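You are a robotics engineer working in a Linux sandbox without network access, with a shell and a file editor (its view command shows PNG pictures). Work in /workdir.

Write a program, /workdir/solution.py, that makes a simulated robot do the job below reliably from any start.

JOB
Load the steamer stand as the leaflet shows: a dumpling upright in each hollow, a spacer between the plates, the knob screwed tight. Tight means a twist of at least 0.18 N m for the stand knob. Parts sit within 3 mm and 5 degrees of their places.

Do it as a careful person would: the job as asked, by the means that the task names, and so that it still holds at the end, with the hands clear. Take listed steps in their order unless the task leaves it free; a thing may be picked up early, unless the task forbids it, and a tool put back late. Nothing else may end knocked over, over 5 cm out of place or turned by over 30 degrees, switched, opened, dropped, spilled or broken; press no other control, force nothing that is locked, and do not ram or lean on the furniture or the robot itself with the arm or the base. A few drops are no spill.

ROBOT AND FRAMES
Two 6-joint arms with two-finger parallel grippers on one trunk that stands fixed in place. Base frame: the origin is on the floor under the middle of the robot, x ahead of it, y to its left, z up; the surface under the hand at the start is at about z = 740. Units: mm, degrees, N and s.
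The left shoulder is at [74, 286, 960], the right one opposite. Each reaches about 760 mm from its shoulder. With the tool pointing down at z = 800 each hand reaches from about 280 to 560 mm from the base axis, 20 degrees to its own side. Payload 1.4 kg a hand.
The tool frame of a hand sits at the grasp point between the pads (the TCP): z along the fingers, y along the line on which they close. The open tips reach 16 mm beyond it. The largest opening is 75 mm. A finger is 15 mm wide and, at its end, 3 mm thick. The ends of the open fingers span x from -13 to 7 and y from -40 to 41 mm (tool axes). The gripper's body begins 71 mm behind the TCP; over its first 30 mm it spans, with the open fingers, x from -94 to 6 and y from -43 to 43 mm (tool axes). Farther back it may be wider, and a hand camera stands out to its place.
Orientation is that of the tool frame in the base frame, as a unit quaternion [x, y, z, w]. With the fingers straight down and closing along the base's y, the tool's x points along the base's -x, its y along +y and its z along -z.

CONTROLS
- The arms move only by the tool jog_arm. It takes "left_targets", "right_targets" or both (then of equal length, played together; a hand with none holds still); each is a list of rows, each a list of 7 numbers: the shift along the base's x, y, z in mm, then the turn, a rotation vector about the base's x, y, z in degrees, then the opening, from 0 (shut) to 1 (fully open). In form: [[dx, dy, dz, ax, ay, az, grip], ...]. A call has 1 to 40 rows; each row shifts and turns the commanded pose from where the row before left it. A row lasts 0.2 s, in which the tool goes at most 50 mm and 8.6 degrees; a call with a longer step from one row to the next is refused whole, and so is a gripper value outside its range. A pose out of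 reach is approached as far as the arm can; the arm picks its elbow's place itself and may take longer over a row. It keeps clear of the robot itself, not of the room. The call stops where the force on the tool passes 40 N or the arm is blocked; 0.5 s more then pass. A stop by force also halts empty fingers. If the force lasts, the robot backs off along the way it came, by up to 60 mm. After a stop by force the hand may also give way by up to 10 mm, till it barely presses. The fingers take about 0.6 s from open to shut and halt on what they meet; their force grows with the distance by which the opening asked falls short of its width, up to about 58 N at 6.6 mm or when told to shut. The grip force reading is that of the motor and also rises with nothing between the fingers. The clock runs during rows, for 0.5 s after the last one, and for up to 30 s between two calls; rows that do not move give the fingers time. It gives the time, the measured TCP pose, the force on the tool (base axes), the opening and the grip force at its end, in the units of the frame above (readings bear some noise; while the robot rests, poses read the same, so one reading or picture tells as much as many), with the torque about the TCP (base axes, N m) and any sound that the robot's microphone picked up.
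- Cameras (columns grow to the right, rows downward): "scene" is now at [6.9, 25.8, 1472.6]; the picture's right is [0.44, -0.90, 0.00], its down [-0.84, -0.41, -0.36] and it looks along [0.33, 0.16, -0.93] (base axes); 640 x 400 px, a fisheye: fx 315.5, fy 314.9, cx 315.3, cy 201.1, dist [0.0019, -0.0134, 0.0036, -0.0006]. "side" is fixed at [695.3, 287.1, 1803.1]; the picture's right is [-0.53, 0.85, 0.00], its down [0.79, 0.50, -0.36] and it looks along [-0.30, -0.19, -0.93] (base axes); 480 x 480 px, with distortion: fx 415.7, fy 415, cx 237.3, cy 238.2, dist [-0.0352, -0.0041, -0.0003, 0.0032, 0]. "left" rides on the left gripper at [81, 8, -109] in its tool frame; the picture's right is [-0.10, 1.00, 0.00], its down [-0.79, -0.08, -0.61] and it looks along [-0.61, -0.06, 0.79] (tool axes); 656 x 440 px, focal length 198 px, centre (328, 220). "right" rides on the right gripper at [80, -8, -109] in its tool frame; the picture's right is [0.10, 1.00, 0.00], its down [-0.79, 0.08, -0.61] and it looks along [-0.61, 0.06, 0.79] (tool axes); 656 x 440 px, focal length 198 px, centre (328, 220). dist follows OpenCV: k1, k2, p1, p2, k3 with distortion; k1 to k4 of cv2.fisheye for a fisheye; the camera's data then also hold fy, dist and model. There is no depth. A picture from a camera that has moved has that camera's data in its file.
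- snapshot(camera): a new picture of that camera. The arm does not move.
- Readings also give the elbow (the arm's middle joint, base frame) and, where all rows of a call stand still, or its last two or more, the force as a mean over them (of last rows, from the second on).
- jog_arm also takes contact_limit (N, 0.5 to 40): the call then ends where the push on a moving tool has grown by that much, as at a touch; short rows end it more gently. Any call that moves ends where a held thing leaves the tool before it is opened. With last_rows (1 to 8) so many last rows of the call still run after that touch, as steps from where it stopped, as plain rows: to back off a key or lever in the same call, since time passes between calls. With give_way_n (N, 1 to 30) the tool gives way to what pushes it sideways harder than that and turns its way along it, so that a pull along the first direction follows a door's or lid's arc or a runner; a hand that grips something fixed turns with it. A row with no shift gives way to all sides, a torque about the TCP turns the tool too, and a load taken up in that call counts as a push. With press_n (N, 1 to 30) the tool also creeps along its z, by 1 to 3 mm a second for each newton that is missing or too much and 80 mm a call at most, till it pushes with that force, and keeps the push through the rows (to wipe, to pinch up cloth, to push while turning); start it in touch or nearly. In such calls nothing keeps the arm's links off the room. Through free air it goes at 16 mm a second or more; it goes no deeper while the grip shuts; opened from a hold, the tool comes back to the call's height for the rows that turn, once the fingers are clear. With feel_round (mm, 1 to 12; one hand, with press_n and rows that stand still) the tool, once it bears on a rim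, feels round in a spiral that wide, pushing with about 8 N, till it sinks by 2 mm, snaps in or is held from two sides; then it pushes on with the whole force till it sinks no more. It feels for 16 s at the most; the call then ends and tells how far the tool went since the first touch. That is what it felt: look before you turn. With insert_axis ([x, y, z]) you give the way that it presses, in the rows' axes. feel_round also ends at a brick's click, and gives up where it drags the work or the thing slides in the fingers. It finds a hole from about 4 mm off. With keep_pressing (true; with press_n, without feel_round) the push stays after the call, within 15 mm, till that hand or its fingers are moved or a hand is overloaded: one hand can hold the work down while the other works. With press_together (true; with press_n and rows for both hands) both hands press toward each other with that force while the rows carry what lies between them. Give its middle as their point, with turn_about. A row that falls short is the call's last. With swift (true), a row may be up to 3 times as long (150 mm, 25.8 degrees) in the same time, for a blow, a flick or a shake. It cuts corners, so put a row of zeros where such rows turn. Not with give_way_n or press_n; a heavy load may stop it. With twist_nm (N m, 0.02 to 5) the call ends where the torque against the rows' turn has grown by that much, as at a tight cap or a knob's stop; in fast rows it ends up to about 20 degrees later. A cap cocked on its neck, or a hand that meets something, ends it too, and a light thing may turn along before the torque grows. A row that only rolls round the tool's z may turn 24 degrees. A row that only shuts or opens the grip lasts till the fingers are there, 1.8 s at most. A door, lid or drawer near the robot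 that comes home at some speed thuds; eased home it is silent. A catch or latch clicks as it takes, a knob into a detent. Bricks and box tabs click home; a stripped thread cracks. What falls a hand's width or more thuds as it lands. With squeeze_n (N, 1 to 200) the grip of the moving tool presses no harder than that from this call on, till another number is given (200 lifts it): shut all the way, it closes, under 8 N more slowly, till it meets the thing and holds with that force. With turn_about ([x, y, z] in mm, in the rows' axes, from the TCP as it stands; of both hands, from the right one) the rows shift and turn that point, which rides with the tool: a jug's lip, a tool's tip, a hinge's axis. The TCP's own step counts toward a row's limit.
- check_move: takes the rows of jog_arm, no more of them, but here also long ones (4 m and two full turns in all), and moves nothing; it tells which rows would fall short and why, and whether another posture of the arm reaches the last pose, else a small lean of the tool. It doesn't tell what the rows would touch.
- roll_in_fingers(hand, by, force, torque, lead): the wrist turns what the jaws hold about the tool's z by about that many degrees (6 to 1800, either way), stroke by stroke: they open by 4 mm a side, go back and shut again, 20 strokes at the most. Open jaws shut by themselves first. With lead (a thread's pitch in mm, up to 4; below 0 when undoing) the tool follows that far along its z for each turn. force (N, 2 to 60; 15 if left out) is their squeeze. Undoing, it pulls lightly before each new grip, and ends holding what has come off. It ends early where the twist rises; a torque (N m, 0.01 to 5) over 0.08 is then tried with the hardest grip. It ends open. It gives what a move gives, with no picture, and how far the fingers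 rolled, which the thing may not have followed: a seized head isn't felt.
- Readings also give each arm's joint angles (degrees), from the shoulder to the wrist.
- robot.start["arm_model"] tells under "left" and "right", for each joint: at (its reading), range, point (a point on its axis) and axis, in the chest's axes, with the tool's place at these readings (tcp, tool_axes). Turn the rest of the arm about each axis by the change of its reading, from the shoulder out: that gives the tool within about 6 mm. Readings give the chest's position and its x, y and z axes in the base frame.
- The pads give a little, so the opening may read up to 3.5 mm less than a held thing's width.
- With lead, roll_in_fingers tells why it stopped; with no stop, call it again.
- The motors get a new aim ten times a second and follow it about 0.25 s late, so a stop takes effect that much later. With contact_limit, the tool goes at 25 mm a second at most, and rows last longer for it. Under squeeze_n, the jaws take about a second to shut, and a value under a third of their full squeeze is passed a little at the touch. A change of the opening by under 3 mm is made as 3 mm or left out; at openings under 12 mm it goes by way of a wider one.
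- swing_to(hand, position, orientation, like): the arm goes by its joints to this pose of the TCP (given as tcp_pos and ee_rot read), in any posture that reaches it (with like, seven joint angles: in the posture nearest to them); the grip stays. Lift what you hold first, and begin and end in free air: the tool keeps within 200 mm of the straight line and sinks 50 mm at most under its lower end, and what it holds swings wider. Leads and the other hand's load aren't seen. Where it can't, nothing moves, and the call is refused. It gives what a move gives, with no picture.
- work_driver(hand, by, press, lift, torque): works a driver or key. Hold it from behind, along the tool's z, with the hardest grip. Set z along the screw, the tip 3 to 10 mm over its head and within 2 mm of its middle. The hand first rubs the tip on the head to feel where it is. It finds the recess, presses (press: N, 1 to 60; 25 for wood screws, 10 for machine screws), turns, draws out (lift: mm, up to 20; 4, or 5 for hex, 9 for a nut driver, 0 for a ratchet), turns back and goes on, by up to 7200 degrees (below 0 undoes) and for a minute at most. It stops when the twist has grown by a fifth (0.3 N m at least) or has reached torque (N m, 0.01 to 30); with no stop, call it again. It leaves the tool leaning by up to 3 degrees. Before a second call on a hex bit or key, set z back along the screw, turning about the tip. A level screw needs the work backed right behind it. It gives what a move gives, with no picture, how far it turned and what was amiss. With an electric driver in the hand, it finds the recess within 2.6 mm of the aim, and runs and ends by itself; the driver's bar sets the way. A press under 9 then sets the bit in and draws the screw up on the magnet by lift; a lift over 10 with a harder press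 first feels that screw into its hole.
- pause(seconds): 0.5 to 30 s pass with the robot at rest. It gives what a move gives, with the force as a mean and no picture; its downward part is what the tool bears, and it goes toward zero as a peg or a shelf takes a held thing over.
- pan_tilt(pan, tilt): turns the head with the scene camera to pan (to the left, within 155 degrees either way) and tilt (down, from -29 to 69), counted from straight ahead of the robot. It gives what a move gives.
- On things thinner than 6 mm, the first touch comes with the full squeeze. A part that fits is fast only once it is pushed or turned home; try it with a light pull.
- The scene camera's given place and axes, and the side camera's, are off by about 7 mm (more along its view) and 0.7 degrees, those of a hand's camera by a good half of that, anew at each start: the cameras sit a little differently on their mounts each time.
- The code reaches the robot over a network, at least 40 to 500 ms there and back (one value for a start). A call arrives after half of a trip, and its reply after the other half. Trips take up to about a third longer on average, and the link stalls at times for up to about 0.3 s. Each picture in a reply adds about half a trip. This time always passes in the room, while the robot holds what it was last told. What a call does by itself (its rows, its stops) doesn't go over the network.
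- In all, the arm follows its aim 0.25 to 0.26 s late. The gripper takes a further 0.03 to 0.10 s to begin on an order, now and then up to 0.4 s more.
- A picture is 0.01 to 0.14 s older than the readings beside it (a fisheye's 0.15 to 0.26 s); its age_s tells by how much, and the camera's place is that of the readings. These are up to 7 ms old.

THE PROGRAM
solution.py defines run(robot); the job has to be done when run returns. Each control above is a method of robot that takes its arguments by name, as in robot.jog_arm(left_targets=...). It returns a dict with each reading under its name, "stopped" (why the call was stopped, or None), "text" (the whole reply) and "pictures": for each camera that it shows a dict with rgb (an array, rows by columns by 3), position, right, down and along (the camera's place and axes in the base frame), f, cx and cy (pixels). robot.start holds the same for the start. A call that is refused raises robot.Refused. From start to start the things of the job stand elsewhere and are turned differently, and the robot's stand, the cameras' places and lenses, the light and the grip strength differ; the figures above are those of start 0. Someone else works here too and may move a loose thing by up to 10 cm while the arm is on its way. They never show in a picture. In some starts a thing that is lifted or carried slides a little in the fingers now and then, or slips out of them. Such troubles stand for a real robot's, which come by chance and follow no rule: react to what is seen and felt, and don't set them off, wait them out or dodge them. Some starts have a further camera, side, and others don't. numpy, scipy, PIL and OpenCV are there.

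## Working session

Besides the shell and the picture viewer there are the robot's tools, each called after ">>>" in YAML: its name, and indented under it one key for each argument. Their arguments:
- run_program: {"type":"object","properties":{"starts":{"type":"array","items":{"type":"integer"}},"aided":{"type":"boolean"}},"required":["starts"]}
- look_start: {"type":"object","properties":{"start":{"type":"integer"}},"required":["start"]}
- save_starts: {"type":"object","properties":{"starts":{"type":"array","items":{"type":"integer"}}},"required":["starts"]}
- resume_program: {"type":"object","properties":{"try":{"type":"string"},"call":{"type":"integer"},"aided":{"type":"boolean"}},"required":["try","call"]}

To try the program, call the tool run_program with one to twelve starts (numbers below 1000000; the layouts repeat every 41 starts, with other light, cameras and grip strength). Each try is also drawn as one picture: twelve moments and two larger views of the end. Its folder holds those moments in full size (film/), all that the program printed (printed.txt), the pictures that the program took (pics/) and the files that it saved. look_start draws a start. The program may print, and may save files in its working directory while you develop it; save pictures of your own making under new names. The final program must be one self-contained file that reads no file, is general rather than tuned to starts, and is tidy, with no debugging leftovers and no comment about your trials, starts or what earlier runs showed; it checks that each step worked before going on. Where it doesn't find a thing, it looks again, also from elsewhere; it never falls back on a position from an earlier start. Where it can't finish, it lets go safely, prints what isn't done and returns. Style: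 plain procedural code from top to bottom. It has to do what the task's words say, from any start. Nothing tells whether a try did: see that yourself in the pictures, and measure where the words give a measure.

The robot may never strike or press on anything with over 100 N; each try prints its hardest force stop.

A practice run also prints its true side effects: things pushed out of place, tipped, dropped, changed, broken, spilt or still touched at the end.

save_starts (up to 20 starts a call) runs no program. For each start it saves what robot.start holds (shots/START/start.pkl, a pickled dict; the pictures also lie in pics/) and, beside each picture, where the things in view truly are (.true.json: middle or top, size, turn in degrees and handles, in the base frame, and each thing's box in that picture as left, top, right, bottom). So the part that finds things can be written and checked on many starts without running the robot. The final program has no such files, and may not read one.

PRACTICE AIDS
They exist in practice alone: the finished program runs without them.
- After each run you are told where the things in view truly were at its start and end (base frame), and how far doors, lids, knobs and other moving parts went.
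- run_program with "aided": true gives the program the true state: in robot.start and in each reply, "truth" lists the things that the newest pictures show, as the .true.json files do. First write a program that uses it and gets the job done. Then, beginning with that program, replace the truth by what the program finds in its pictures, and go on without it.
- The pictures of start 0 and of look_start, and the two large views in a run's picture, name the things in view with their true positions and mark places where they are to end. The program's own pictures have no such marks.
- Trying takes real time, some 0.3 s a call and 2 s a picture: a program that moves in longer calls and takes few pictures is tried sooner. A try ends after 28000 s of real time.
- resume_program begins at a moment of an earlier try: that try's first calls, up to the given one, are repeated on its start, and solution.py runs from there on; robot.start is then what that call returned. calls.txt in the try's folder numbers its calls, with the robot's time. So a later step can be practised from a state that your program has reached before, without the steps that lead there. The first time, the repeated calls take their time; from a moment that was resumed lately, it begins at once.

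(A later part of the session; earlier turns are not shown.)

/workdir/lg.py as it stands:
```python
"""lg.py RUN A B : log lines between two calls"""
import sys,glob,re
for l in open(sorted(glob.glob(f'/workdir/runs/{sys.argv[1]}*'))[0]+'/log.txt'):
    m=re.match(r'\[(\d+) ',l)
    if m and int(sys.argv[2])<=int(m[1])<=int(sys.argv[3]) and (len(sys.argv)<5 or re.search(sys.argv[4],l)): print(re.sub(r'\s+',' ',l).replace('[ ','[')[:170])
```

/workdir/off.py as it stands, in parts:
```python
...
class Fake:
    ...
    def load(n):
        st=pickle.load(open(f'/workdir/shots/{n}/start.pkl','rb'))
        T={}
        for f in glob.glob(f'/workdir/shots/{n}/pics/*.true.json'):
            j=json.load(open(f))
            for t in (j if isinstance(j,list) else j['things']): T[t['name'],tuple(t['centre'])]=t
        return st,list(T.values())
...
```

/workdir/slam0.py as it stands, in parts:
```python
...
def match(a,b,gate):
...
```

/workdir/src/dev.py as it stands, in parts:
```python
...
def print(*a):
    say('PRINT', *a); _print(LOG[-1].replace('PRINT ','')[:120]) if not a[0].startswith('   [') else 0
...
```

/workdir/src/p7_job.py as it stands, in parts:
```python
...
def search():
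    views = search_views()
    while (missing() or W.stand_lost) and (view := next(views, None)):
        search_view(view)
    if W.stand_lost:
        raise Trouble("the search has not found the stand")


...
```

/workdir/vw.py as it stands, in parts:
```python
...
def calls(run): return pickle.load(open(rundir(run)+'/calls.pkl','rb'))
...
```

```bash
cd /workdir
python3 - <<'E'
import glob,re,numpy as np
for f in sorted(glob.glob('/workdir/runs/029_start*/log.txt')):
    L=open(f).read().split('\n')
    for i,l in enumerate(L):
        if 'does not sit right' in l:
            j=max(k for k in range(i) if 'FETCH' in L[k])
            print('=====',f.split('/')[-2])
            for x in L[j:i+1]:
                if re.search('FETCH|grip|in hand|down|NESTED|spot d|identify',x): print('  ',re.sub(r'\s+',' ',x).replace('[ ','[').replace('array','')[:150])
E
```

```text
===== 029_start10
   [432 912s] FETCH dumpling [296.21 -185.62 744. ] left tilt 24 pick -80 cost 10.8
   [436 921s] spot dumpling True (([295.66, -184.1 , 744. ]), ([-0.55, 1.52, 0. ]), 0) 1.00 0.79 0.46 doubt 0.53 T [-0.7 -3.9 0. ] tilt 0
   [438 926s] down [0.37 -0.06 0.82] [-2.5 2.7 0.3]
   [442 931s] grip [-2.13 0.58 -2.04] 31.3 3.6
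   [442 931s] in hand dumpling True [-2.16 0.16] [0. 0. 0.] 31.3 3.6 T [-1.1 -3.8 0. ] tilt 0
   [444 934s] in hand dumpling True [-0.39 -0.11] [0. 0. 0.] 31.3 4.5 T [-0.7 -6. -0.9] tilt 0
   [446 942s] in hand dumpling True [-0.93 0.28] [0. 0. 0.] 31.3 3.6 T [5. -2.1 0.1] tilt 1
   [448 946s] down [-0.45 -0.19 -1.34] [1. -0.4 -0.4]
   [452 951s] spot dumpling True (([422.75, 199.45, 869. ]), ([-2.31, 0.23, 0. ]), 0) 1.00 0.42 0.40 doubt 0.39 T [3.3 -1.5 0. ] tilt 0
   [452 951s] NESTED [-2.31 0.23 0. ] T [3.3 -1.5 0. ] tilt 0
===== 029_start12
   [109 255s] FETCH dumpling [319.5 -25.68 744. ] left tilt -0 pick -50 cost 9.9
   [113 267s] spot dumpling True (([318.59, -24.18, 744. ]), ([-0.91, 1.5 , 0. ]), 0) 1.00 1.00 0.56 doubt 0.18 T [2.4 -0.8 0. ] tilt 0
   [115 272s] down [0.46 0.37 0.27] [-1.3 3.1 1. ]
   [119 276s] grip [-0.03 0.76 -0.09] 31.0 4.2
   [119 276s] in hand dumpling True [0.13 0.45] [0. 0. 0.] 31.0 4.2 T [3. -1.3 0. ] tilt 2
   [121 280s] in hand dumpling True [0.04 -0.07] [0. 0. 0.] 31.0 4.5 T [2.1 -1.5 -0. ] tilt 2
   [123 286s] in hand dumpling True [0.79 -0.24] [0. 0. 0.] 31.0 4.3 T [0.6 -0.5 0.2] tilt 2
   [125 291s] down [0.57 0.14 0.89] [-0.2 -0.7 1.2]
   [129 296s] spot dumpling True (([281.78, 115.96, 765. ]), ([-2.28, -0.39, 0. ]), 0) 1.00 0.46 0.50 doubt 0.43 T [2.2 0. 0. ] tilt 0
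   [129 296s] NESTED [-2.28 -0.39 0. ] T [2.2 0. 0. ] tilt 0
===== 029_start12
   [293 610s] FETCH dumpling [308.54 -161.37 744. ] right tilt -0 pick 30 cost 9.5
   [298 627s] spot dumpling True (([307.09, -160.65, 744. ]), ([-1.44, 0.73, 0. ]), 0) 1.00 1.00 0.51 doubt 0.22 T [2.9 -0.4 0. ] tilt 0
   [300 631s] down [-2.93 -1.45 -0.13] [-1.3 -0.5 1.2]
   [302 635s] down [0.32 0.24 -0.98] [-0.5 -0.1 0.4]
   [306 640s] grip [-0.38 0.31 0.83] 32.0 3.4
   [306 640s] in hand dumpling True [0.04 0.05] [0. 0. 0.] 32.0 3.4 T [2.8 -0.1 0. ] tilt 0
   [308 643s] in hand dumpling True [-0.09 0.01] [0. 0. 0.] 32.0 3.3 T [3.2 0.5 -0.3] tilt 0
   [310 652s] in hand dumpling True [2.1 0.33] [0. 0. 0.] 32.0 4.0 T [-0.1 0. 0. ] tilt 0
   [312 657s] down [0.61 0.4 -0.72] [1. 3.3 -0.5]
   [316 662s] spot dumpling True (([281.58, 116.45, 817. ]), ([-2.91, -0.24, 0. ]), 0) 1.00 0.30 0.46 doubt 0.87 T [2.4 -0.4 0. ] tilt 1
   [316 662s] NESTED [-2.91 -0.24 0. ] T [2.4 -0.4 0. ] tilt 1
===== 029_start12
   [432 902s] FETCH dumpling [444.29 -171.89 744. ] right tilt 35 pick 10 cost 11.8
   [437 918s] spot dumpling True (([441.42, -171.84, 744. ]), ([-2.87, 0.04, 0. ]), 0) 1.00 0.84 0.39 doubt 0.71 T [-68.4 -62.2 0. ] tilt 0
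   [439 922s] down [-1.36 -0.51 -1.23] [-1.5 -0.1 0.4]
   [444 929s] grip [2.36 -0.83 -0.22] 25.9 7.5
   [444 929s] in hand dumpling False [-4.13 0.02] [0. 0. 0.] 25.9 7.5 T [-68.3 -63. 0. ] tilt 0
   [446 932s] in hand dumpling True [-1.64 0.59] [0. 0. 0.] 25.9 6.7 T [-65.9 -62.3 -42.3] tilt 0
   [448 938s] in hand dumpling True [-2.75 0.47] [0. 0. 0.] 25.9 7.0 T [1.9 1.7 -97.4] tilt 0
   [450 942s] down [-0.33 0.22 -1.59] [-0.8 -2.3 -0.3]
   [454 947s] identify dumpling ['-0.07 128 -23', '-0.09 128 -36', '-0.09 128 0', '-0.09 128 -12'] -0.21
   [454 947s] spot dumpling False False 1.00 0.43 0.22 doubt 0.62 T [1.7 1.2 -52. ] tilt 0
   [459 964s] spot dumpling True (([380.08, 139.7 , 869. ]), ([-2.21, 0.91, 0. ]), 0) 0.90 0.22 0.43 doubt 0.26 T [3.9 0.3 -52. ] tilt 0
   [459 964s] NESTED [-2.21 0.91 0. ] T [3.9 0.3 -52. ] tilt 0
===== 029_start12
   [480 997s] FETCH dumpling [370.77 -234.35 744. ] left tilt 35 pick -70 cost 12.1
   [484 1006s] spot dumpling True (([369.92, -231.19, 744. ]), ([-0.85, 3.16, 0. ]), 0) 1.00 0.78 0.46 doubt 0.50 T [3.1 -2.8 0. ] tilt 0
   [486 1012s] down [3.28 0.72 -0.69] [-2.3 1.6 0.2]
   [488 1016s] down [1.07 -0.73 0.66] [-2.1 1.5 0.4]
   [492 1020s] grip [-5. 1.19 -2.19] 33.3 2.6
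   [492 1020s] in hand dumpling False [4.06 0.11] [0. 0. 0.] 33.3 2.6 T [2.2 -3.4 0. ] tilt 1
   [494 1024s] in hand dumpling True [-1.84 -0.88] [0. 0. 0.] 33.3 2.6 T [3. -3. 1.3] tilt 1
   [496 1032s] in hand dumpling False [0.45 0.71] [0. 0. 0.] 33.3 2.4 T [4.3 -1. 0.5] tilt 1
   [498 1037s] down [-0.49 -0.2 -1.04] [0.7 0.1 -0.3]
   [502 1042s] spot dumpling True (([320.8 , 179.01, 869. ]), ([-2.33, 1.83, 0. ]), 0) 0.89 0.45 0.42 doubt 0.22 T [5.2 -3. -1. ] tilt 2
   [502 1042s] NESTED [-2.33 1.83 0. ] T [5.2 -3. -1. ] tilt 2
===== 029_start15
   [395 839s] FETCH dumpling [481.12 -118.87 744. ] left tilt 35 pick -20 cost 11.9
   [399 848s] spot dumpling True (([477.91, -117.68, 744. ]), ([-3.21, 1.19, 0. ]), 0) 1.00 0.82 0.42 doubt 0.35 T [-59.9 -74.3 0. ] tilt 0
   [401 854s] down [-2. 0.36 -1.8 ] [-1.9 3.1 0.4]
   [405 859s] grip [2.63 -0.2 1.21] 31.3 3.7
   [405 859s] in hand dumpling True [3.7 0.11] [0. 0. 0.] 31.3 3.7 T [-60. -74.5 0. ] tilt 0
   [407 862s] in hand dumpling True [-0.81 -0.37] [0. 0. 0.] 31.3 3.8 T [-63.3 -73.5 -44.2] tilt 0
   [409 867s] in hand dumpling True [-0.28 -0.2 ] [0. 0. 0.] 31.3 3.7 T [4.2 -1.8 -95. ] tilt 0
   [411 872s] down [0.28 -0.52 1.9 ] [1.5 -0.3 0.4]
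   [413 877s] down [0.04 -0.42 -0.8 ] [1.2 -1.7 0.4]
   [417 881s] spot dumpling True (([409.03, 170.19, 869. ]), ([-3.53, 1.51, 0. ]), 0) 1.00 0.60 0.40 doubt 0.33 T [5. -3.2 -52. ] tilt 0
   [417 881s] NESTED [-3.53 1.51 0. ] T [5. -3.2 -52. ] tilt 0
===== 029_start16
   [93 219s] FETCH dumpling [407.4 -45.51 744. ] left tilt -0 pick -120 cost 9.0
   [97 227s] spot dumpling True (([407.4 , -44.77, 744. ]), ([-0. , 0.74, 0. ]), 0) 1.00 0.82 0.46 doubt 0.64 T [2.6 -0.2 0. ] tilt 0
   [99 232s] down [-0.22 0.79 -1. ] [-2.1 1.5 1. ]
   [103 236s] grip [-2.2 -0.73 0.69] 31.6 3.3
   [103 236s] in hand dumpling True [-0.08 -0.06] [0. 0. 0.] 31.6 3.3 T [3. 0.1 0. ] tilt 0
   [105 240s] in hand dumpling True [-0.41 -0.16] [0. 0. 0.] 31.6 3.0 T [3.1 -0.3 0.2] tilt 0
   [107 247s] in hand dumpling True [-0.78 0.24] [0. 0. 0.] 31.6 3.3 T [2.8 0.9 0.3] tilt 0
   [109 252s] down [-1.77 -0.71 -0.29] [-1.7 1.1 0.1]
   [111 255s] down [0.68 -1.05 -0.35] [-2. 1.5 -0.3]
   [115 260s] spot dumpling True (([374.38, 57.91, 765. ]), ([-1.05, 2.24, 0. ]), 0) 1.00 0.45 0.50 doubt 0.46 T [2.6 0.1 0. ] tilt 0
   [115 260s] NESTED [-1.05 2.24 0. ] T [2.6 0.1 0. ] tilt 0
===== 029_start16
   [261 543s] FETCH dumpling [475.94 -113.18 744. ] left tilt 35 pick -10 cost 13.5
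   [265 551s] spot dumpling True (([472.54, -112.41, 744. ]), ([-3.39, 0.77, 0. ]), 0) 1.00 0.81 0.36 doubt 0.59 T [6.5 0.4 0. ] tilt 0
   [267 556s] down [1.44 -0.03 -0.56] [-1.8 2.1 0.4]
   [271 561s] grip [0.16 1.53 1.76] 31.6 3.6
   [271 561s] in hand dumpling True [4.49 -0.7 ] [0. 0. 0.] 31.6 3.6 T [6.7 0.9 0. ] tilt 0
   [273 564s] in hand dumpling True [-1.49 -0.05] [0. 0. 0.] 31.6 3.4 T [3.4 2.1 -0.1] tilt 1
   [275 571s] in hand dumpling True [-0.86 0.51] [0. 0. 0.] 31.6 3.3 T [2.4 1.2 1.1] tilt 1
   [277 576s] down [-0.06 -0.38 -0.44] [-1.8 0.3 0.5]
   [281 580s] spot dumpling True (([415.84, 117.94, 817. ]), ([2.93, 3.55, 0. ]), 0) 1.00 0.20 0.42 doubt 0.46 T [1.2 -1.9 0. ] tilt 0
   [281 580s] NESTED [2.93 3.55 0. ] T [1.2 -1.9 0. ] tilt 0
===== 029_start16
   [452 927s] FETCH dumpling [475.79 -45.24 744. ] left tilt 24 pick -10 cost 14.6
   [457 947s] spot dumpling True (([472.52, -44.56, 744. ]), ([-3.27, 0.68, 0. ]), 0) 1.00 0.82 0.41 doubt 0.51 T [5.5 0.6 0. ] tilt 0
   [459 953s] down [1.17 -0.37 -0.13] [-2.2 1.9 0.6]
   [463 957s] grip [-1.05 -2.95 0.11] 30.9 3.8
   [463 957s] in hand dumpling True [-0.94 0.45] [0. 0. 0.] 30.9 3.8 T [5. 0.7 -0. ] tilt 0
   [465 960s] in hand dumpling True [-0.86 -0.2 ] [0. 0. 0.] 30.9 4.4 T [6. 0.8 -0.2] tilt 0
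   [467 967s] in hand dumpling True [-1.39 -0.14] [0. 0. 0.] 30.9 3.5 T [3.6 -0.9 -0.4] tilt 0
   [469 972s] down [-0.83 -0.64 0.72] [1.3 0.5 0.2]
   [473 977s] spot dumpling True (([354.34, 154.85, 869. ]), ([2.54, 2.29, 0. ]), 0) 0.97 0.41 0.44 doubt 0.33 T [3.7 -1.8 -1. ] tilt 2
   [473 977s] NESTED [2.54 2.29 0. ] T [3.7 -1.8 -1. ] tilt 2
===== 029_start3
   [246 504s] FETCH dumpling [369.34 -122. 744. ] left tilt 12 pick -40 cost 9.9
   [250 513s] spot dumpling True (([368.1, -120.4, 744. ]), ([-1.24, 1.6 , 0. ]), 0) 1.00 1.00 0.50 doubt 0.28 T [1.9 -0.6 0. ] tilt 0
   [252 520s] down [-1.86 2.02 -4.14] [2.5 -2.4 -0.8]
   [254 526s] down [-0.44 1.56 -1.76] [1.1 -2.8 0.1]
   [258 531s] grip [8.21 2.58 7.15] 32.0 3.9
   [258 531s] in hand dumpling True [4.86 0.21] [0. 0. 0.] 32.0 3.9 T [3.6 -1.6 4. ] tilt 1
   [260 534s] in hand dumpling True [0.45 0.01] [0. 0. 0.] 32.0 3.8 T [-0.5 1.3 3.7] tilt 1
   [262 538s] in hand dumpling True [0.76 -0.02] [0. 0. 0.] 32.0 4.0 T [-2. 0.7 3.8] tilt 1
   [264 543s] down [0.14 -0.49 -1.02] [1.8 -0.4 0.8]
   [268 547s] spot dumpling True (([425.73, 186. , 817. ]), ([-3.59, 1.3 , 0. ]), 0) 1.00 0.20 0.42 doubt 0.33 T [1.3 0. 0. ] tilt 0
   [268 547s] NESTED [-3.59 1.3 0. ] T [1.3 0. 0. ] tilt 0
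===== 029_start3
   [439 861s] FETCH dumpling [432.96 -193.81 744. ] left tilt 35 pick -70 cost 13.4
   [443 870s] spot dumpling True (([432.45, -191.98, 744. ]), ([-0.52, 1.83, 0. ]), 0) 1.00 0.84 0.45 doubt 0.45 T [1.6 -0. 0. ] tilt 0
   [445 877s] down [-0.2 1.6 -1.91] [2. -3.6 -0.1]
   [449 881s] grip [3.65 -0.78 0.65] 31.6 3.8
   [449 881s] in hand dumpling True [-3.18 0.03] [0. 0. 0.] 31.6 3.8 T [0.8 -1.3 -0. ] tilt 0
   [451 884s] in hand dumpling True [-0.57 -0.18] [0. 0. 0.] 31.6 3.8 T [2.4 -2.9 -0.2] tilt 0
   [453 891s] in hand dumpling False [0.02 0.02] [0. 0. 0.] 31.6 4.0 T [3.7 -1.2 0.2] tilt 0
   [455 895s] down [0.64 0.17 0.39] [-0.1 -0.6 1.1]
   [459 899s] spot dumpling True (([361.55, 213.83, 869. ]), ([-2.05, 2.13, 0. ]), 0) 0.92 0.43 0.39 doubt 0.24 T [3.5 -1.8 -2. ] tilt 3
   [459 899s] NESTED [-2.05 2.13 0. ] T [3.5 -1.8 -2. ] tilt 3
===== 029_start5
   [91 219s] FETCH dumpling [377.1 46.34 744. ] left tilt -0 pick -70 cost 8.5
   [95 228s] spot dumpling True (([376.24, 47.5 , 744. ]), ([-0.86, 1.16, 0. ]), 0) 1.00 1.00 0.47 doubt 0.18 T [1.8 -1.5 0. ] tilt 0
   [97 234s] down [-0.42 -0.03 0.31] [-1.4 1.1 0.1]
   [101 238s] grip [-1. -1.32 -0.03] 33.3 1.8
   [101 238s] in hand dumpling True [-0.11 -0.03] [0. 0. 0.] 33.3 1.8 T [2.5 -2. 0. ] tilt 0
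   [103 242s] in hand dumpling True [-0.45 0.01] [0. 0. 0.] 33.3 2.4 T [2.1 -2.3 -0.3] tilt 0
   [105 248s] in hand dumpling True [-0.56 -0.16] [0. 0. 0.] 33.3 2.2 T [3.3 0.5 0.2] tilt 1
   [107 254s] down [-0.81 -1.15 -0.6 ] [-2.5 1. -0.1]
   [109 257s] down [0.33 -1.34 0.91] [-2.5 0.9 0. ]
   [113 262s] spot dumpling True (([417.24, 148.61, 765. ]), ([-4.04, 1.18, 0. ]), 0) 1.00 0.19 0.45 doubt 0.14 T [2.8 -0.6 0. ] tilt 0
   [113 262s] NESTED [-4.04 1.18 0. ] T [2.8 -0.6 0. ] tilt 0
===== 029_start7
   [248 470s] FETCH dumpling [376.59 -152.02 744. ] right tilt 12 pick 30 cost 9.3
   [252 475s] spot dumpling True (([375.4 , -152.72, 744. ]), ([-1.2, -0.7, 0. ]), 0) 1.00 1.00 0.57 doubt 0.25 T [3.6 -0.3 0. ] tilt 0
   [254 479s] down [-0.48 0.08 0.18] [-1.5 0.1 0.8]
   [258 483s] grip [0.28 0.31 0.45] 29.4 5.8
   [258 483s] in hand dumpling True [0.34 0.51] [0. 0. 0.] 29.4 5.8 T [3.4 -0. 0. ] tilt 1
   [260 486s] in hand dumpling True [-0.32 0.05] [0. 0. 0.] 29.4 5.6 T [3.9 -0.7 -0.1] tilt 1
   [262 491s] in hand dumpling True [-0.82 0.08] [0. 0. 0.] 29.4 5.5 T [2. 0.2 0.6] tilt 1
   [264 496s] down [-1.54 -0.57 -1.23] [2.7 1.9 0.1]
   [266 501s] down [-0.92 -0.41 -2.26] [2.6 2.5 -0.1]
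   [268 506s] down [0.99 0.7 0.8 ] [3.1 1.8 0.6]
   [272 510s] spot dumpling True (([373.05, 83.21, 817. ]), ([-2.62, -1.98, 0. ]), 0) 1.00 0.23 0.51 doubt 0.17 T [3. 0.8 0. ] tilt 0
   [272 510s] NESTED [-2.62 -1.98 0. ] T [3. 0.8 0. ] tilt 0
===== 029_start7
   [294 549s] FETCH dumpling [294.81 -210.1 744. ] right tilt 12 pick 30 cost 9.9
   [299 563s] spot dumpling True (([293.56, -209.36, 744. ]), ([-1.25, 0.74, 0. ]), 0) 1.00 1.00 0.55 doubt 0.17 T [4.4 -0.6 0. ] tilt 0
   [301 567s] down [-1.07 -0.15 -0.8 ] [0.5 0.2 0.3]
   [305 572s] grip [0.9 0.06 0.55] 31.4 3.9
   [305 572s] in hand dumpling True [-0.52 -0.22] [0. 0. 0.] 31.4 3.9 T [4.4 -0.6 0. ] tilt 1
   [307 574s] in hand dumpling True [-0.29 0.05] [0. 0. 0.] 31.4 4.2 T [4.6 -0.1 0.4] tilt 1
   [309 583s] in hand dumpling True [-0.21 -0.09] [0. 0. 0.] 31.4 3.6 T [2.2 1.4 0. ] tilt 1
   [311 589s] down [-0.74 -1.59 -2.22] [0.3 3.8 -0.3]
   [313 594s] down [-0.68 -0.15 -0.48] [2.3 3.7 0.6]
   [317 598s] spot dumpling True (([323.68, 128.04, 817. ]), ([1.02, -2.66, 0. ]), 0) 1.00 0.24 0.46 doubt 0.21 T [2.3 1. -1. ] tilt 2
   [317 598s] NESTED [1.02 -2.66 0. ] T [2.3 1. -1. ] tilt 2
===== 029_start8
   [248 477s] FETCH dumpling [267.74 -131.48 744. ] left tilt -0 pick -20 cost 10.2
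   [252 482s] spot dumpling True (([266.69, -130.02, 744. ]), ([-1.05, 1.47, 0. ]), 0) 1.00 1.00 0.46 doubt 0.32 T [0.3 0. 0. ] tilt 0
   [254 488s] down [0.8 -0.97 -1.95] [1.9 -2.7 -0.5]
   [258 492s] grip [-0.23 1.23 3.86] 30.8 4.3
   [258 492s] in hand dumpling True [4.81 -0.2 ] [0. 0. 0.] 30.8 4.3 T [1.7 -0.8 3. ] tilt 1
   [260 494s] in hand dumpling True [0.22 -0.07] [0. 0. 0.] 30.8 3.4 T [-2.3 0.3 2.6] tilt 0
   [262 499s] in hand dumpling True [0.08 -0.22] [0. 0. 0.] 30.8 3.8 T [-2. 0.4 3.2] tilt 0
   [264 503s] down [0.25 -0.62 -1.22] [2.3 -0.6 -0.9]
   [268 507s] spot dumpling True (([382.56, 87.38, 817. ]), ([-2.14, 1.46, 0. ]), 0) 0.90 0.24 0.45 doubt 0.25 T [0.4 -0.4 0. ] tilt 0
   [268 507s] NESTED [-2.14 1.46 0. ] T [0.4 -0.4 0. ] tilt 0
===== 029_start8
   [432 784s] FETCH dumpling [347.46 -273.74 744. ] right tilt 12 pick 60 cost 9.8
   [436 794s] spot dumpling True (([346.76, -273.97, 744. ]), ([-0.69, -0.23, 0. ]), 0) 1.00 1.00 0.55 doubt 0.24 T [-0.8 1. 0. ] tilt 0
   [438 798s] down [-0.65 0.32 0.08] [0.1 -0.6 0.7]
   [442 802s] grip [-0.52 1.37 -0.03] 30.6 4.3
   [442 802s] in hand dumpling True [0.32 -0.12] [0. 0. 0.] 30.6 4.3 T [0.1 1.7 0. ] tilt 0
   [444 804s] in hand dumpling True [-0.26 -0.06] [0. 0. 0.] 30.6 3.3 T [-0.9 1.3 -0.8] tilt 0
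   [446 809s] in hand dumpling True [-0.68 -0.4 ] [0. 0. 0.] 30.6 4.3 T [0.5 1. -0.6] tilt 0
   [448 814s] down [0.37 0.58 -1.31] [1.1 2.7 -0.3]
   [452 818s] spot dumpling True (([283.49, 73.2 , 869. ]), ([-2.01, -1.51, 0. ]), 0) 0.79 0.14 0.50 doubt 0.31 T [0.5 0.8 -1. ] tilt 1
   [452 818s] NESTED [-2.01 -1.51 0. ] T [0.5 0.8 -1. ] tilt 1
```

```bash
cd /workdir && python3 - <<'E'
import glob,re,pickle,numpy as np
allg=[]
for f in sorted(glob.glob('/workdir/runs/029_start*/log.txt')):
    L=open(f).read().split('\n'); kind=None; C=None
    for i,l in enumerate(L):
        m=re.search(r'(FETCH|SHIFT|UPRIGHT) (\w+)',l)
        if m: kind=m[2]; fl=l
        m=re.match(r'\[(\d+) .*\] grip \[.*\] ([\d.]+) ([\d.]+)',l)
        if m and kind=='dumpling':
            w,F=float(m[2]),float(m[3]); allg.append((w,F))
            if w<28.5 or F<1.5 or F<0.85*(35.7-w)-2:
                C=C or pickle.load(open(f.replace('log.txt','calls.pkl'),'rb')); n=int(m[1])
                print(f.split('/')[-2],re.sub(r'\s+',' ',fl)[:110],'|',l[:70])
                for j in range(n-7,n):
                    k,kw,r=C[j]
                    if k!='jog_arm': continue
                    key=[x for x in kw if 'targets' in x][0]; R=np.array(kw[key]); h=key.split('_')[0]
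                    print('    ',j,len(R),'move %.1f'%abs(R[:,:6]).sum(),'grip %.1f'%(R[0,6]*75),kw.get('squeeze_n'),r['time'],r[h+'_width'],r[h+'_finger_force'],r['stopped'])
g=np.array(allg); print(len(g),np.percentile(g[:,0],[0,2,10,50,90,98,100]))
E
```

```text
029_start12 [432 902s] FETCH dumpling [ 444.29 -171.89 744. ] right tilt 35 pick 10 cost 11.8 | [444 929s] grip [ 2.36 -0.83 -0.22] 25.9 7.5
     438 7 move 40.9 grip 50.0 None 920.4 49.9 0.1 None
     439 6 move 27.6 grip 50.0 None 922.5 49.9 0.1 None
     440 1 move 14.1 grip 50.0 None 923.5 49.9 0.0 None
     441 5 move 0.0 grip 0.0 None 926.9 26.6 17.7 None
     442 1 move 0.0 grip 0.0 None 928.4 25.9 6.9 None
     443 1 move 0.0 grip 0.0 None 929.4 25.9 7.5 None
029_start3 [137 291s] FETCH dumpling [373.57 -53.78 744. ] left tilt -0 pick 0 cost 9.8 | [147 310s] grip [2.41 1.52 5.02] 27.7 7.4
     140 22 move 656.9 grip 50.0 None 300.2 49.8 0.0 None
     142 7 move 67.5 grip 50.0 None 303.1 49.8 0.1 None
     143 7 move 50.3 grip 50.0 None 305.4 49.8 0.1 None
     144 1 move 20.5 grip 50.0 None 306.3 49.8 0.1 None
     145 5 move 0.0 grip 0.0 None 309.3 27.8 8.0 None
     146 1 move 0.0 grip 0.0 None 310.2 27.7 7.4 None
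164 [25.9   29.178 30.7   31.4   32.    33.048 33.3  ]
```

```bash
cd /workdir && python3 lg.py 029_start10 140 236 | grep -v "stack \[\|holes\|pleats" | cut -c1-165; echo; python3 lg.py 029_start16 0 999 "grip|FETCH|NESTED|SHIFT" | cut -c1-110
```

```text
[140 322s] spot dumpling True (array([363.91, -50.84, 744. ]), array([-2.21, -0.08, 0. ]), 0) 1.00 1.00 0.43 doubt 0.28 T [1.1 -2.2 0. ] tilt 0 
[142 328s] down [0.55 -1.08 0.84] [-2.6 1.7 0.4] 
[146 333s] grip [-0.59 -1.01 -0.92] 31.1 4.2 
[146 333s] in hand dumpling True [-0.08 0.52] [0. 0. 0.] 31.1 4.2 T [1.3 -1.2 -0. ] tilt 0 
[148 336s] in hand dumpling True [-0.28 0.03] [0. 0. 0.] 30.8 4.1 T [1.2 -1.7 0.4] tilt 0 
[150 341s] in hand dumpling True [-0.14 -0.08] [0. 0. 0.] 31.1 4.7 T [1.8 -2.1 -0.1] tilt 0 
[152 346s] down [0.67 -0.8 0.69] [-1.4 1.9 0.2] 
[156 351s] spot dumpling True (array([399.5 , 132.87, 765. ]), array([-0.05, 0.29, 0. ]), 0) 1.00 0.34 0.50 doubt 0.31 T [1.5 -0.9 0. ] tilt 0 
[156 351s] NESTED [-0.05 0.29 0. ] T [1.5 -0.9 0. ] tilt 0 
[156 351s] == stack 5 
[156 351s] FETCH dumpling [367.13 17.06 744. ] left tilt -0 pick -140 cost 10.3 
[160 363s] spot dumpling True (array([366. , 16.61, 744. ]), array([-1.14, -0.45, 0. ]), 0) 1.00 0.66 0.51 doubt 0.30 T [0. -1.6 0. ] tilt 0 
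[162 368s] down [0.6 -0.63 0.38] [-1.7 1.7 -0.2] 
[166 373s] grip [1.04 0.14 0.45] 31.9 3.8 
[166 373s] in hand dumpling True [-0.62 -0.03] [0. 0. 0.] 31.9 3.8 T [0.1 -1.7 -0. ] tilt 0 
[167 377s] PRINT [167] stopped in row 8 (left hand): the held thing left the tool; the commanded pose is now the measured one 
[167 377s] PRINT Trying again: the left arm stopped short: stopped in row 8 (left hand): the held thing left the tool; the commanded pose is now the measured one. 
[167 377s] == stack 5 
[171 381s] found dumpling [367.22 17.26 744. ] 0.0 T [-0.2 -1.3 0. ] tilt 0 
[171 381s] FETCH dumpling [367.22 17.26 744. ] left tilt -0 pick -140 cost 10.3 
[175 386s] spot dumpling True (array([367.09, 17.22, 744. ]), array([-0.12, -0.04, 0. ]), 0) 1.00 0.71 0.47 doubt 0.29 T [-0.1 -1.2 0. ] tilt 0 
[177 391s] down [-0.21 1.05 1.46] [-1.5 1.8 0.2] 
[181 396s] grip [0.75 -1.69 -1.25] 31.3 4.0 
[181 396s] in hand dumpling True [-0.52 -0.45] [0. 0. 0.] 31.3 4.0 T [-0.2 -0.9 0. ] tilt 0 
[183 399s] in hand dumpling True [-0.57 0.07] [0. 0. 0.] 31.3 4.2 T [0.5 -1.9 -0.7] tilt 0 
[185 409s] in hand dumpling True [-1.85 0.71] [0. 0. 0.] 31.3 4.0 T [0.7 0.4 -0.3] tilt 0 
[187 414s] down [0.19 0.5 0.37] [-2.7 0.5 0.9] 
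[191 419s] spot dumpling True (array([424.31, 199.1 , 765. ]), array([-0.33, 0.67, 0. ]), 0) 1.00 0.38 0.50 doubt 0.36 T [1.7 -1.1 0. ] tilt 0 
[191 419s] NESTED [-0.33 0.67 0. ] T [1.7 -1.1 0. ] tilt 0 
[191 419s] == stack 6 
[191 419s] FETCH spacer [467.39 3.51 740. ] right tilt 54 pick 30 cost 15.9 
[196 436s] spot spacer True (array([465.94, 2.71, 740. ]), array([-1.45, -0.8 , 0. ]), 0) 1.00 1.00 0.00 doubt 0.67 T [-0.9 -1.7 0. ] tilt 0 
[198 440s] down [-3.05 -2.6 -2.87] [0.8 -0.8 1.4] 
[200 445s] down [-0.78 -0.55 -1.3 ] [0.6 -0.4 -0.4] 
[204 450s] grip [2.38 -1.85 -1.89] 20.8 16.6 
[204 450s] outline 0.51 0.73 
[204 450s] in hand spacer True [3.93 0.06] [0. 0. 0.] 20.8 16.6 T [-0. -3.3 -0. ] tilt 0 
[206 453s] outline 0.55 1.00 
[206 453s] in hand spacer True [-1.22 -0.26] [0. 0. 0.] 20.8 16.1 T [0.4 -1.1 -1.1] tilt 0 
[208 456s] outline 0.55 0.64 
[208 456s] in hand spacer True [-0.58 0.33] [0. 0. 0.] 20.8 16.4 T [0.7 0.5 -1.2] tilt 1 
[210 460s] outline 0.56 1.00 
[210 460s] in hand spacer True [-1.47 0.16] [0. 0. 0.] 20.8 15.6 T [0.7 0.4 -0.7] tilt 0 
[212 465s] down [-2.37 -0.63 -3.11] [-1.3 -1.9 0. ] 
[214 469s] down [-1.34 -0.23 0.19] [-1.5 -1.4 -0.6] 
[216 473s] down [0.78 -0.47 0.73] [-1.3 -1.1 -0.7] 
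[218 475s] outline 0.53 1.00 
[218 475s] in hand spacer True [-0.22 0.3 ] [0. 0. 0.] 19.7 16.6 T [-0.1 -1. -0.6] tilt 6 
[218 475s] entered 1.4 [0. 0. 0.] [2. 3.08 9.45 1.16 -0.8 0.06] [-1. -0.6 3.3] 
[220 480s] down [-0.24 -1.98 -1.6 ] [-1.5 -2.8 -0.6] 
[222 484s] down [-0.24 -0.2 -0.73] [-0.7 -3.1 -1. ] 
[224 486s] outline 0.53 1.00 
[224 486s] in hand spacer True [-0.05 0.31] [0. 0. 0.] 19.7 16.4 T [-0.7 -1.7 -0.4] tilt 6 
[224 486s] entered 0.6 [1.1 1.91 0. ] [2.48 3.9 10.22 1.06 -0.82 -0.02] [-1.5 -2.4 3.4] 
[226 492s] down [-0.97 -1.13 -1.66] [-0.2 -1.8 -0.4] 
[228 496s] down [0.83 -0.58 -0.05] [-1.1 -2.3 0.2] 
[230 498s] outline 0.51 1.00 
[230 498s] in hand spacer True [-0.06 0.46] [0. 0. 0.] 19.7 16.2 T [-0. -0.9 0.2] tilt 7 
[230 498s] entered 6.2 [-1.1 -1.91 0. ] [2.07 2.95 4.71 0.85 -0.7 -0.26] [-0.1 0.2 1.3] 
[232 506s] touch [2.72 5.28 8.37 1.23 -1.23 0.44] [0.1 -0.2 1.5] 
[233 508s] touch [2.84 4.84 7.39 1.23 -1.07 0.25] [0. 1.4 1.3] 
[234 510s] touch [2.76 4.72 5.1 1.04 -0.96 0.18] [-0.1 -0.5 1.9] 
[234 510s] PRINT Trying again: the spacer does not go all the way down. 
[234 510s] == stack 6 

[43 117s] SHIFT stand [525.21 135.51 740. ] -> [366. 104. 740.] left tilt 20 -20.0 -30.0 cost 15.0 
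[53 139s] grip [-7.19 -0.57 -4.45] 7.5 47.7 
[63 156s] FETCH plate [395.05 312.22 740. ] left tilt -20 pick -17 cost 11.1 
[73 172s] grip [0.27 0.33 0.86] 21.8 34.8 
[93 219s] FETCH dumpling [407.4 -45.51 744. ] left tilt -0 pick -120 cost 9.0 
[103 236s] grip [-2.2 -0.73 0.69] 31.6 3.3 
[115 260s] NESTED [-1.05 2.24 0. ] T [2.6 0.1 0. ] tilt 0 
[116 262s] FETCH dumpling [374.38 57.91 765. ] left tilt -0 pick -30 cost 8.1 
[126 276s] grip [0.49 -0.07 6.36] 31.3 3.4 
[136 291s] NESTED [-1.13 0.39 0. ] T [2.9 0.8 0. ] tilt 0 
[136 291s] FETCH dumpling [339.56 -113.82 744. ] left tilt -0 pick 20 cost 9.3 
[146 309s] grip [2.89 1.65 3.22] 30.9 3.0 
[156 330s] NESTED [0.97 0.43 0. ] T [3.4 0.6 0. ] tilt 0 
[156 330s] FETCH dumpling [339.35 -45.86 744. ] left tilt -0 pick -50 cost 12.6 
[166 347s] grip [0.53 0.85 0.94] 32.0 3.0 
[178 373s] NESTED [0.03 -1.86 0. ] T [2.3 1.9 0. ] tilt 0 
[178 373s] FETCH dumpling [407.23 -113.42 744. ] right tilt -0 pick 30 cost 9.1 
[189 397s] grip [1.31 1.01 0.59] 32.0 3.3 
[199 420s] NESTED [-1.79 0.63 0. ] T [2.1 0.6 0. ] tilt 0 
[199 420s] FETCH spacer [569.41 -120. 740. ] right tilt 54 pick 0 cost 16.1 
[210 444s] grip [-0.56 0.01 0.74] 20.1 16.4 
[228 479s] FETCH plate [586.21 380.6 740. ] left tilt 42 pick 3 cost 10.8 
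[233 494s] FETCH plate [586.87 381.51 740. ] left tilt 42 pick 23 cost 11.2 
[243 509s] grip [0.62 -0.06 -0.45] 22.1 35.9 
[261 543s] FETCH dumpling [475.94 -113.18 744. ] left tilt 35 pick -10 cost 13.5 
[271 561s] grip [0.16 1.53 1.76] 31.6 3.6 
[281 580s] NESTED [2.93 3.55 0. ] T [1.2 -1.9 0. ] tilt 0 
[282 583s] FETCH dumpling [415.84 117.94 817. ] left tilt -0 pick -30 cost 8.0 
[292 603s] grip [-1.11 0.87 3.65] 31.6 3.7 
[302 619s] NESTED [-1.29 -0.48 0. ] T [3.8 -0. 0. ] tilt 0 
[302 619s] FETCH dumpling [340.08 -181.35 744. ] left tilt 24 pick -30 cost 11.7 
[312 637s] grip [0.84 -0.19 1.04] 31.6 3.8 
[322 658s] NESTED [-0.8 1.53 0. ] T [2. -3. -1.] tilt 3 
[322 658s] FETCH dumpling [407.67 -181.14 744. ] right tilt -0 pick 20 cost 10.0 
[333 684s] grip [-0.39 0.32 1.21] 30.6 4.2 
[343 706s] NESTED [0.75 0.28 0. ] T [1.7 0.5 0. ] tilt 0 
[343 706s] FETCH dumpling [476.02 -180.9 744. ] right tilt -0 pick 10 cost 10.1 
[353 730s] grip [-0.49 0.23 -0.28] 30.9 4.7 
[363 750s] NESTED [-0.18 -0.41 0. ] T [2.4 2.1 -52. ] tilt 0 
[363 750s] FETCH spacer [657.39 -42.74 740. ] right tilt 50 pick 50 cost 11.6 
[374 774s] grip [-4.06 0.29 0.19] 20.1 16.4 
[392 806s] FETCH plate [438.21 567.88 740. ] left tilt 15 pick 3 cost 10.3 
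[397 821s] FETCH plate [439.47 569.19 740. ] left tilt 15 pick 40 cost 10.2 
[407 837s] grip [1.77 -0.92 1.43] 23.1 34.5 
[425 870s] FETCH dumpling [407.8 -248.82 744. ] right tilt 35 pick 70 cost 12.5 
[430 887s] FETCH dumpling [432.17 -202.06 744. ] right tilt 35 pick 10 cost 11.7 
[440 906s] grip [1.6 0.65 0.16] 31.3 4.0 
[452 927s] NESTED [-0.89 -0.19 0. ] T [4. 3.5 0. ] tilt 1 
[452 927s] FETCH dumpling [475.79 -45.24 744. ] left tilt 24 pick -10 cost 14.6 
[463 957s] grip [-1.05 -2.95 0.11] 30.9 3.8 
[473 977s] NESTED [2.54 2.29 0. ] T [3.7 -1.8 -1. ] tilt 2 
[474 979s] FETCH dumpling [354.34 154.85 869. ] left tilt -0 pick -60 cost 8.9 
[484 995s] grip [0.18 0.1 4.09] 32.0 2.7 
[496 1015s] NESTED [0.95 0.07 0. ] T [1.6 -0.8 -1. ] tilt 3 
[496 1015s] FETCH dumpling [339.98 -249.09 744. ] right tilt 12 pick 30 cost 14.0 
[507 1041s] grip [-1.46 -1.08 1.05] 32.0 2.9 
[522 1071s] NESTED [-0.36 0.4 0. ] T [2.4 1.9 0. ] tilt 0 
[522 1071s] FETCH dumpling [476.53 -248.68 744. ] right tilt 24 pick 30 cost 14.5 
[532 1091s] grip [-0.41 1.92 0.13] 30.9 4.2 
[544 1114s] NESTED [-1. 0.26 0. ] T [-55.7 41.2 0. ] tilt 0 
[544 1114s] FETCH knob [576.59 -242.85 740. ] right tilt 30 pick 10 cost 14.3 
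[554 1131s] grip [0.36 -0.18 1.41] 29.9 34.7 
[590 1201s] grip [-0.46 0.71 -1.33] 29.6 34.1 
[604 1227s] grip [-4.99 0.45 -7.89] 29.6 34.4 
[618 1254s] grip [-1.75 0.54 -2.9 ] 29.9 34.4 
[632 1280s] grip [-1.46 0.58 -0.58] 29.9 34.5 
[646 1306s] grip [-4.76 0.34 -3.94] 30.3 34.6 
[660 1332s] grip [-1.8 0.61 -1.72] 29.9 34.3 
[674 1358s] grip [-0.68 0.66 -1. ] 29.9 34.5 
[688 1385s] grip [-2.12 0.62 -1.53] 29.6 35.0 
[702 1411s] grip [-0.74 0.65 -0.89] 29.2 36.1 
[716 1438s] grip [-0.71 0.36 -0.61] 29.6 34.4 
[730 1463s] grip [-0.67 0.7 -1.48] 29.9 34.6 
[744 1490s] grip [-1.95 0.29 0.15] 29.9 35.8 
[761 1523s] grip [-3.22 0.59 -1.71] 30.3 34.5 
[778 1557s] grip [-1.46 0.42 1.09] 29.9 34.9 
[795 1591s] grip [-1.2 0.57 0.7 ] 29.9 36.0 
[812 1625s] grip [-0.16 0.67 -0.2 ] 29.2 35.8 
[829 1658s] grip [-0.29 0.81 -0.12] 29.6 34.8 
```

```bash
cd /workdir && python3 - <<'E'
import pickle,collections
for s in (10,12,16):
    C=pickle.load(open(f'runs/029_start{s}/calls.pkl','rb'))
    seen=collections.OrderedDict()
    for n,(k,kw,r) in enumerate(C):
        if r=='refused': continue
        for t in r.get('truth') or []:
            if 'dumpling' in t['name']:
                seen.setdefault((tuple(sorted(t)),),(n,t))
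        for l in r.get('text','').split('\n'):
            if l and not l.startswith(('left_', 'right_', 'chest', 'head', 'time', 'taken', 'left joints', 'right joints')): print(s,n,l[:140])
    for v in seen.values(): print(s,v)
E
tail -12 runs/029_start16/printed.txt
```

```text
10 167 stopped in row 8 (left hand): the held thing left the tool; the commanded pose is now the measured one
10 (0, {'name': 'rice dumpling', 'centre': [230.0, 17.0, 764.0], 'size': [38.0, 36.0, 40.0], 'yaw': -91.0, 'tilt': 0, 'foot_top_z': [744.0, 783.0]})
12 (0, {'name': 'rice dumpling', 'centre': [321.0, -25.0, 764.0], 'size': [38.0, 36.0, 40.0], 'yaw': -95.0, 'tilt': 0, 'foot_top_z': [744.0, 783.0]})
16 (0, {'name': 'rice dumpling', 'centre': [342.0, -45.0, 764.0], 'size': [38.0, 36.0, 40.0], 'yaw': -89.0, 'tilt': 0, 'foot_top_z': [744.0, 783.0]})
[115 260s] Trying again: the dumpling does not sit right in its hollow.
[281 580s] Trying again: the dumpling does not sit right in its hollow.
[473 977s] Trying again: the dumpling does not sit right in its hollow.
[840 1678s] The steamer stand is loaded and its knob is tight.
real 1478 cpu 132
```

```bash
cd /workdir && python3 - <<'E'
import pickle,numpy as np,re
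for s in (16,10):
    C=pickle.load(open(f'runs/029_start{s}/calls.pkl','rb'))
    L=open(f'runs/029_start{s}/log.txt').read().split('\n')
    out=[]; ctx={}
    for l in L:
        m=re.match(r'\[(\d+) \d+s\] (FETCH \w+|SHIFT \w+|entered|turn|down|touch|grip)',l)
        if m: ctx[int(m[1])]=ctx.get(int(m[1]),'')+m[2]+' '
    for n,(k,kw,r) in enumerate(C):
        if k!='jog_arm' or r=='refused': continue
        h='left' if 'left_targets' in kw else 'right'; F=np.array(r[h+'_contact_force'])
        if np.linalg.norm(F)>5.5 and 'turn' not in ctx.get(n,''): out.append('%d%s %s %s w%.0f/%.0f'%(n,h[0],F.round().astype(int).tolist(),ctx.get(n,''),r[h+'_width'],r[h+'_finger_force']))
    print(s,'; '.join(out))
    # pinch peaks with dumpling-like widths
    print('  pinch', [(n,r[h+'_width'],r[h+'_finger_force']) for n,(k,kw,r) in enumerate(C) if k=='jog_arm' and r!='refused' for h in ('left','right') if h+'_targets' in kw and 5.5<r[h+'_finger_force'] and (r[h+'_width']>31 or r[h+'_finger_force']<14)])
E
```

```text
16 593r [1, 2, 5]  w30/35; 692r [1, 4, 5]  w30/35; 785r [2, 4, 4]  w30/35
  pinch [(169, 26.9, 6.7), (171, 26.9, 6.5), (172, 26.9, 6.9), (173, 26.9, 5.8), (174, 26.9, 6.1), (175, 26.9, 6.7), (293, 27.5, 6.4), (295, 27.5, 7.1), (297, 27.5, 7.1), (298, 27.5, 7.0), (299, 27.5, 7.8)]
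10 558l [0, -2, 10]  w30/32; 564l [0, -2, 10]  w30/32; 568l [-1, -2, 12]  w30/32; 574l [1, -2, 10]  w30/32; 578l [0, -1, 11]  w30/32; 587l [0, -2, 11]  w30/32; 591l [0, -1, 11]  w30/33; 597l [0, 0, 6]  w30/32
  pinch [(125, 27.8, 5.8), (128, 27.8, 6.0), (129, 27.8, 5.7), (461, 28.9, 5.9), (462, 28.9, 6.2), (468, 28.9, 5.8), (469, 28.9, 5.7), (470, 28.9, 6.1)]
```

```bash
cd /workdir && python3 lg.py 029_start16 162 178 "in hand|grip|down"; python3 lg.py 029_start16 288 302 "in hand|grip|down"; python3 lg.py 029_start10 118 132 "in hand|grip|down|FETCH"; python3 - <<'E'
import glob,re,pickle,numpy as np
# all dumpling holds: width and force sequences
tot=0; ch=[]
for f in sorted(glob.glob('/workdir/runs/029_start*/calls.pkl')):
    C=pickle.load(open(f,'rb')); sq={'left':200,'right':200}; cur={'left':None,'right':None}
    for n,(k,kw,r) in enumerate(C):
        if k!='jog_arm' or r=='refused': continue
        h='left' if 'left_targets' in kw else 'right'; sq[h]=kw.get('squeeze_n',sq[h]); g=kw[h+'_targets'][-1][6]
        if g==0 and sq[h]==3:
            cur[h]=(cur[h] or [])+[(n,r[h+'_width'],r[h+'_finger_force'])]
        elif cur[h]:
            w=np.array(cur[h]); tot+=1
            if w[1:,1].max()-w[1:,1].min()>1: ch.append((f.split('/')[-2],int(w[0,0]),' '.join('%.1f/%.1f'%tuple(x[1:]) for x in w)))
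            cur[h]=None
print(tot)
for c in ch: print(*c)
E
```

```text
[162 342s] down [0.59 0.32 -1.05] [-1.8 2.6 0.5] 
[166 347s] grip [0.53 0.85 0.94] 32.0 3.0 
[166 347s] in hand dumpling True [0.51 0.46] [0. 0. 0.] 32.0 3.0 T [3.7 -0.8 0. ] tilt 0 
[168 350s] in hand dumpling True [-0.18 -0.12] [0. 0. 0.] 32.0 3.0 T [3. -0.9 -0.7] tilt 0 
[170 359s] in hand dumpling True [-5.78 -0.24] [0. 0. 0.] 26.9 6.7 T [2.1 1.6 -4.8] tilt 1 
[172 364s] down [-2.37 -0.66 -1.89] [-1.5 0.9 0.7] 
[174 368s] down [-0.87 -0.47 0. ] [-1.4 0.8 0.6] 
[288 598s] down [0.48 0.48 0.03] [1.9 -0.4 -0.2] 
[292 603s] grip [-1.11 0.87 3.65] 31.6 3.7 
[292 603s] in hand dumpling True [0.16 0.5 ] [0. 0. 0.] 31.6 3.7 T [3.4 0.1 -0. ] tilt 0 
[294 607s] in hand dumpling True [-1.01 -0.2 ] [0. 0. 0.] 27.5 6.4 T [2.5 0.1 -1.1] tilt 0 
[296 609s] in hand dumpling True [-1.14 -0.09] [0. 0. 0.] 27.5 7.1 T [2.4 0.2 -1.3] tilt 0 
[298 614s] down [-0.36 -0.19 -1.06] [1.9 -1.3 -0.7] 
[118 275s] down [1.34 -0.27 0.63] [-1.2 1.5 1. ] 
[122 280s] grip [-0.64 1.65 -0.37] 31.1 3.9 
[122 280s] in hand dumpling True [0.2 0.43] [0. 0. 0.] 31.1 3.9 T [0.2 -2.5 -0. ] tilt 0 
[124 283s] in hand dumpling True [-0.15 -0. ] [0. 0. 0.] 31.1 4.4 T [0.2 -3.2 -0.4] tilt 0 
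[126 289s] in hand dumpling True [0.89 -0.38] [0. 0. 0.] 27.8 5.8 T [-0.5 -1.4 -0. ] tilt 1 
[128 294s] down [0.12 0.81 -0.77] [-1.6 0.9 0.5] 
164
029_start10 120 31.1/4.0 31.1/3.9 31.1/4.4 27.8/5.8 27.8/5.3 27.8/6.0 27.8/5.7
029_start10 164 31.9/4.2 31.9/3.8 17.3/0.0 0.0/1.3
029_start10 354 31.9/3.0 31.9/3.1 31.9/3.3 30.8/3.6 30.8/3.7 30.8/4.2 30.8/3.8 30.8/4.0 30.8/3.5
029_start11 439 31.2/3.4 31.2/3.1 19.8/0.1 0.0/14.1
029_start16 164 32.0/3.5 32.0/3.0 32.0/3.0 26.9/6.7 26.9/6.5 26.9/6.9 26.9/5.8 26.9/6.1 26.9/6.7
029_start16 290 31.6/4.1 31.6/3.7 27.5/6.4 27.5/7.1 27.5/7.1 27.5/7.0 27.5/7.8
029_start4 306 32.1/2.8 32.1/2.9 32.1/3.0 13.2/0.0 0.0/5.7
029_start5 441 31.4/2.7 31.4/2.3 31.4/2.9 11.8/0.0 0.0/0.2
```

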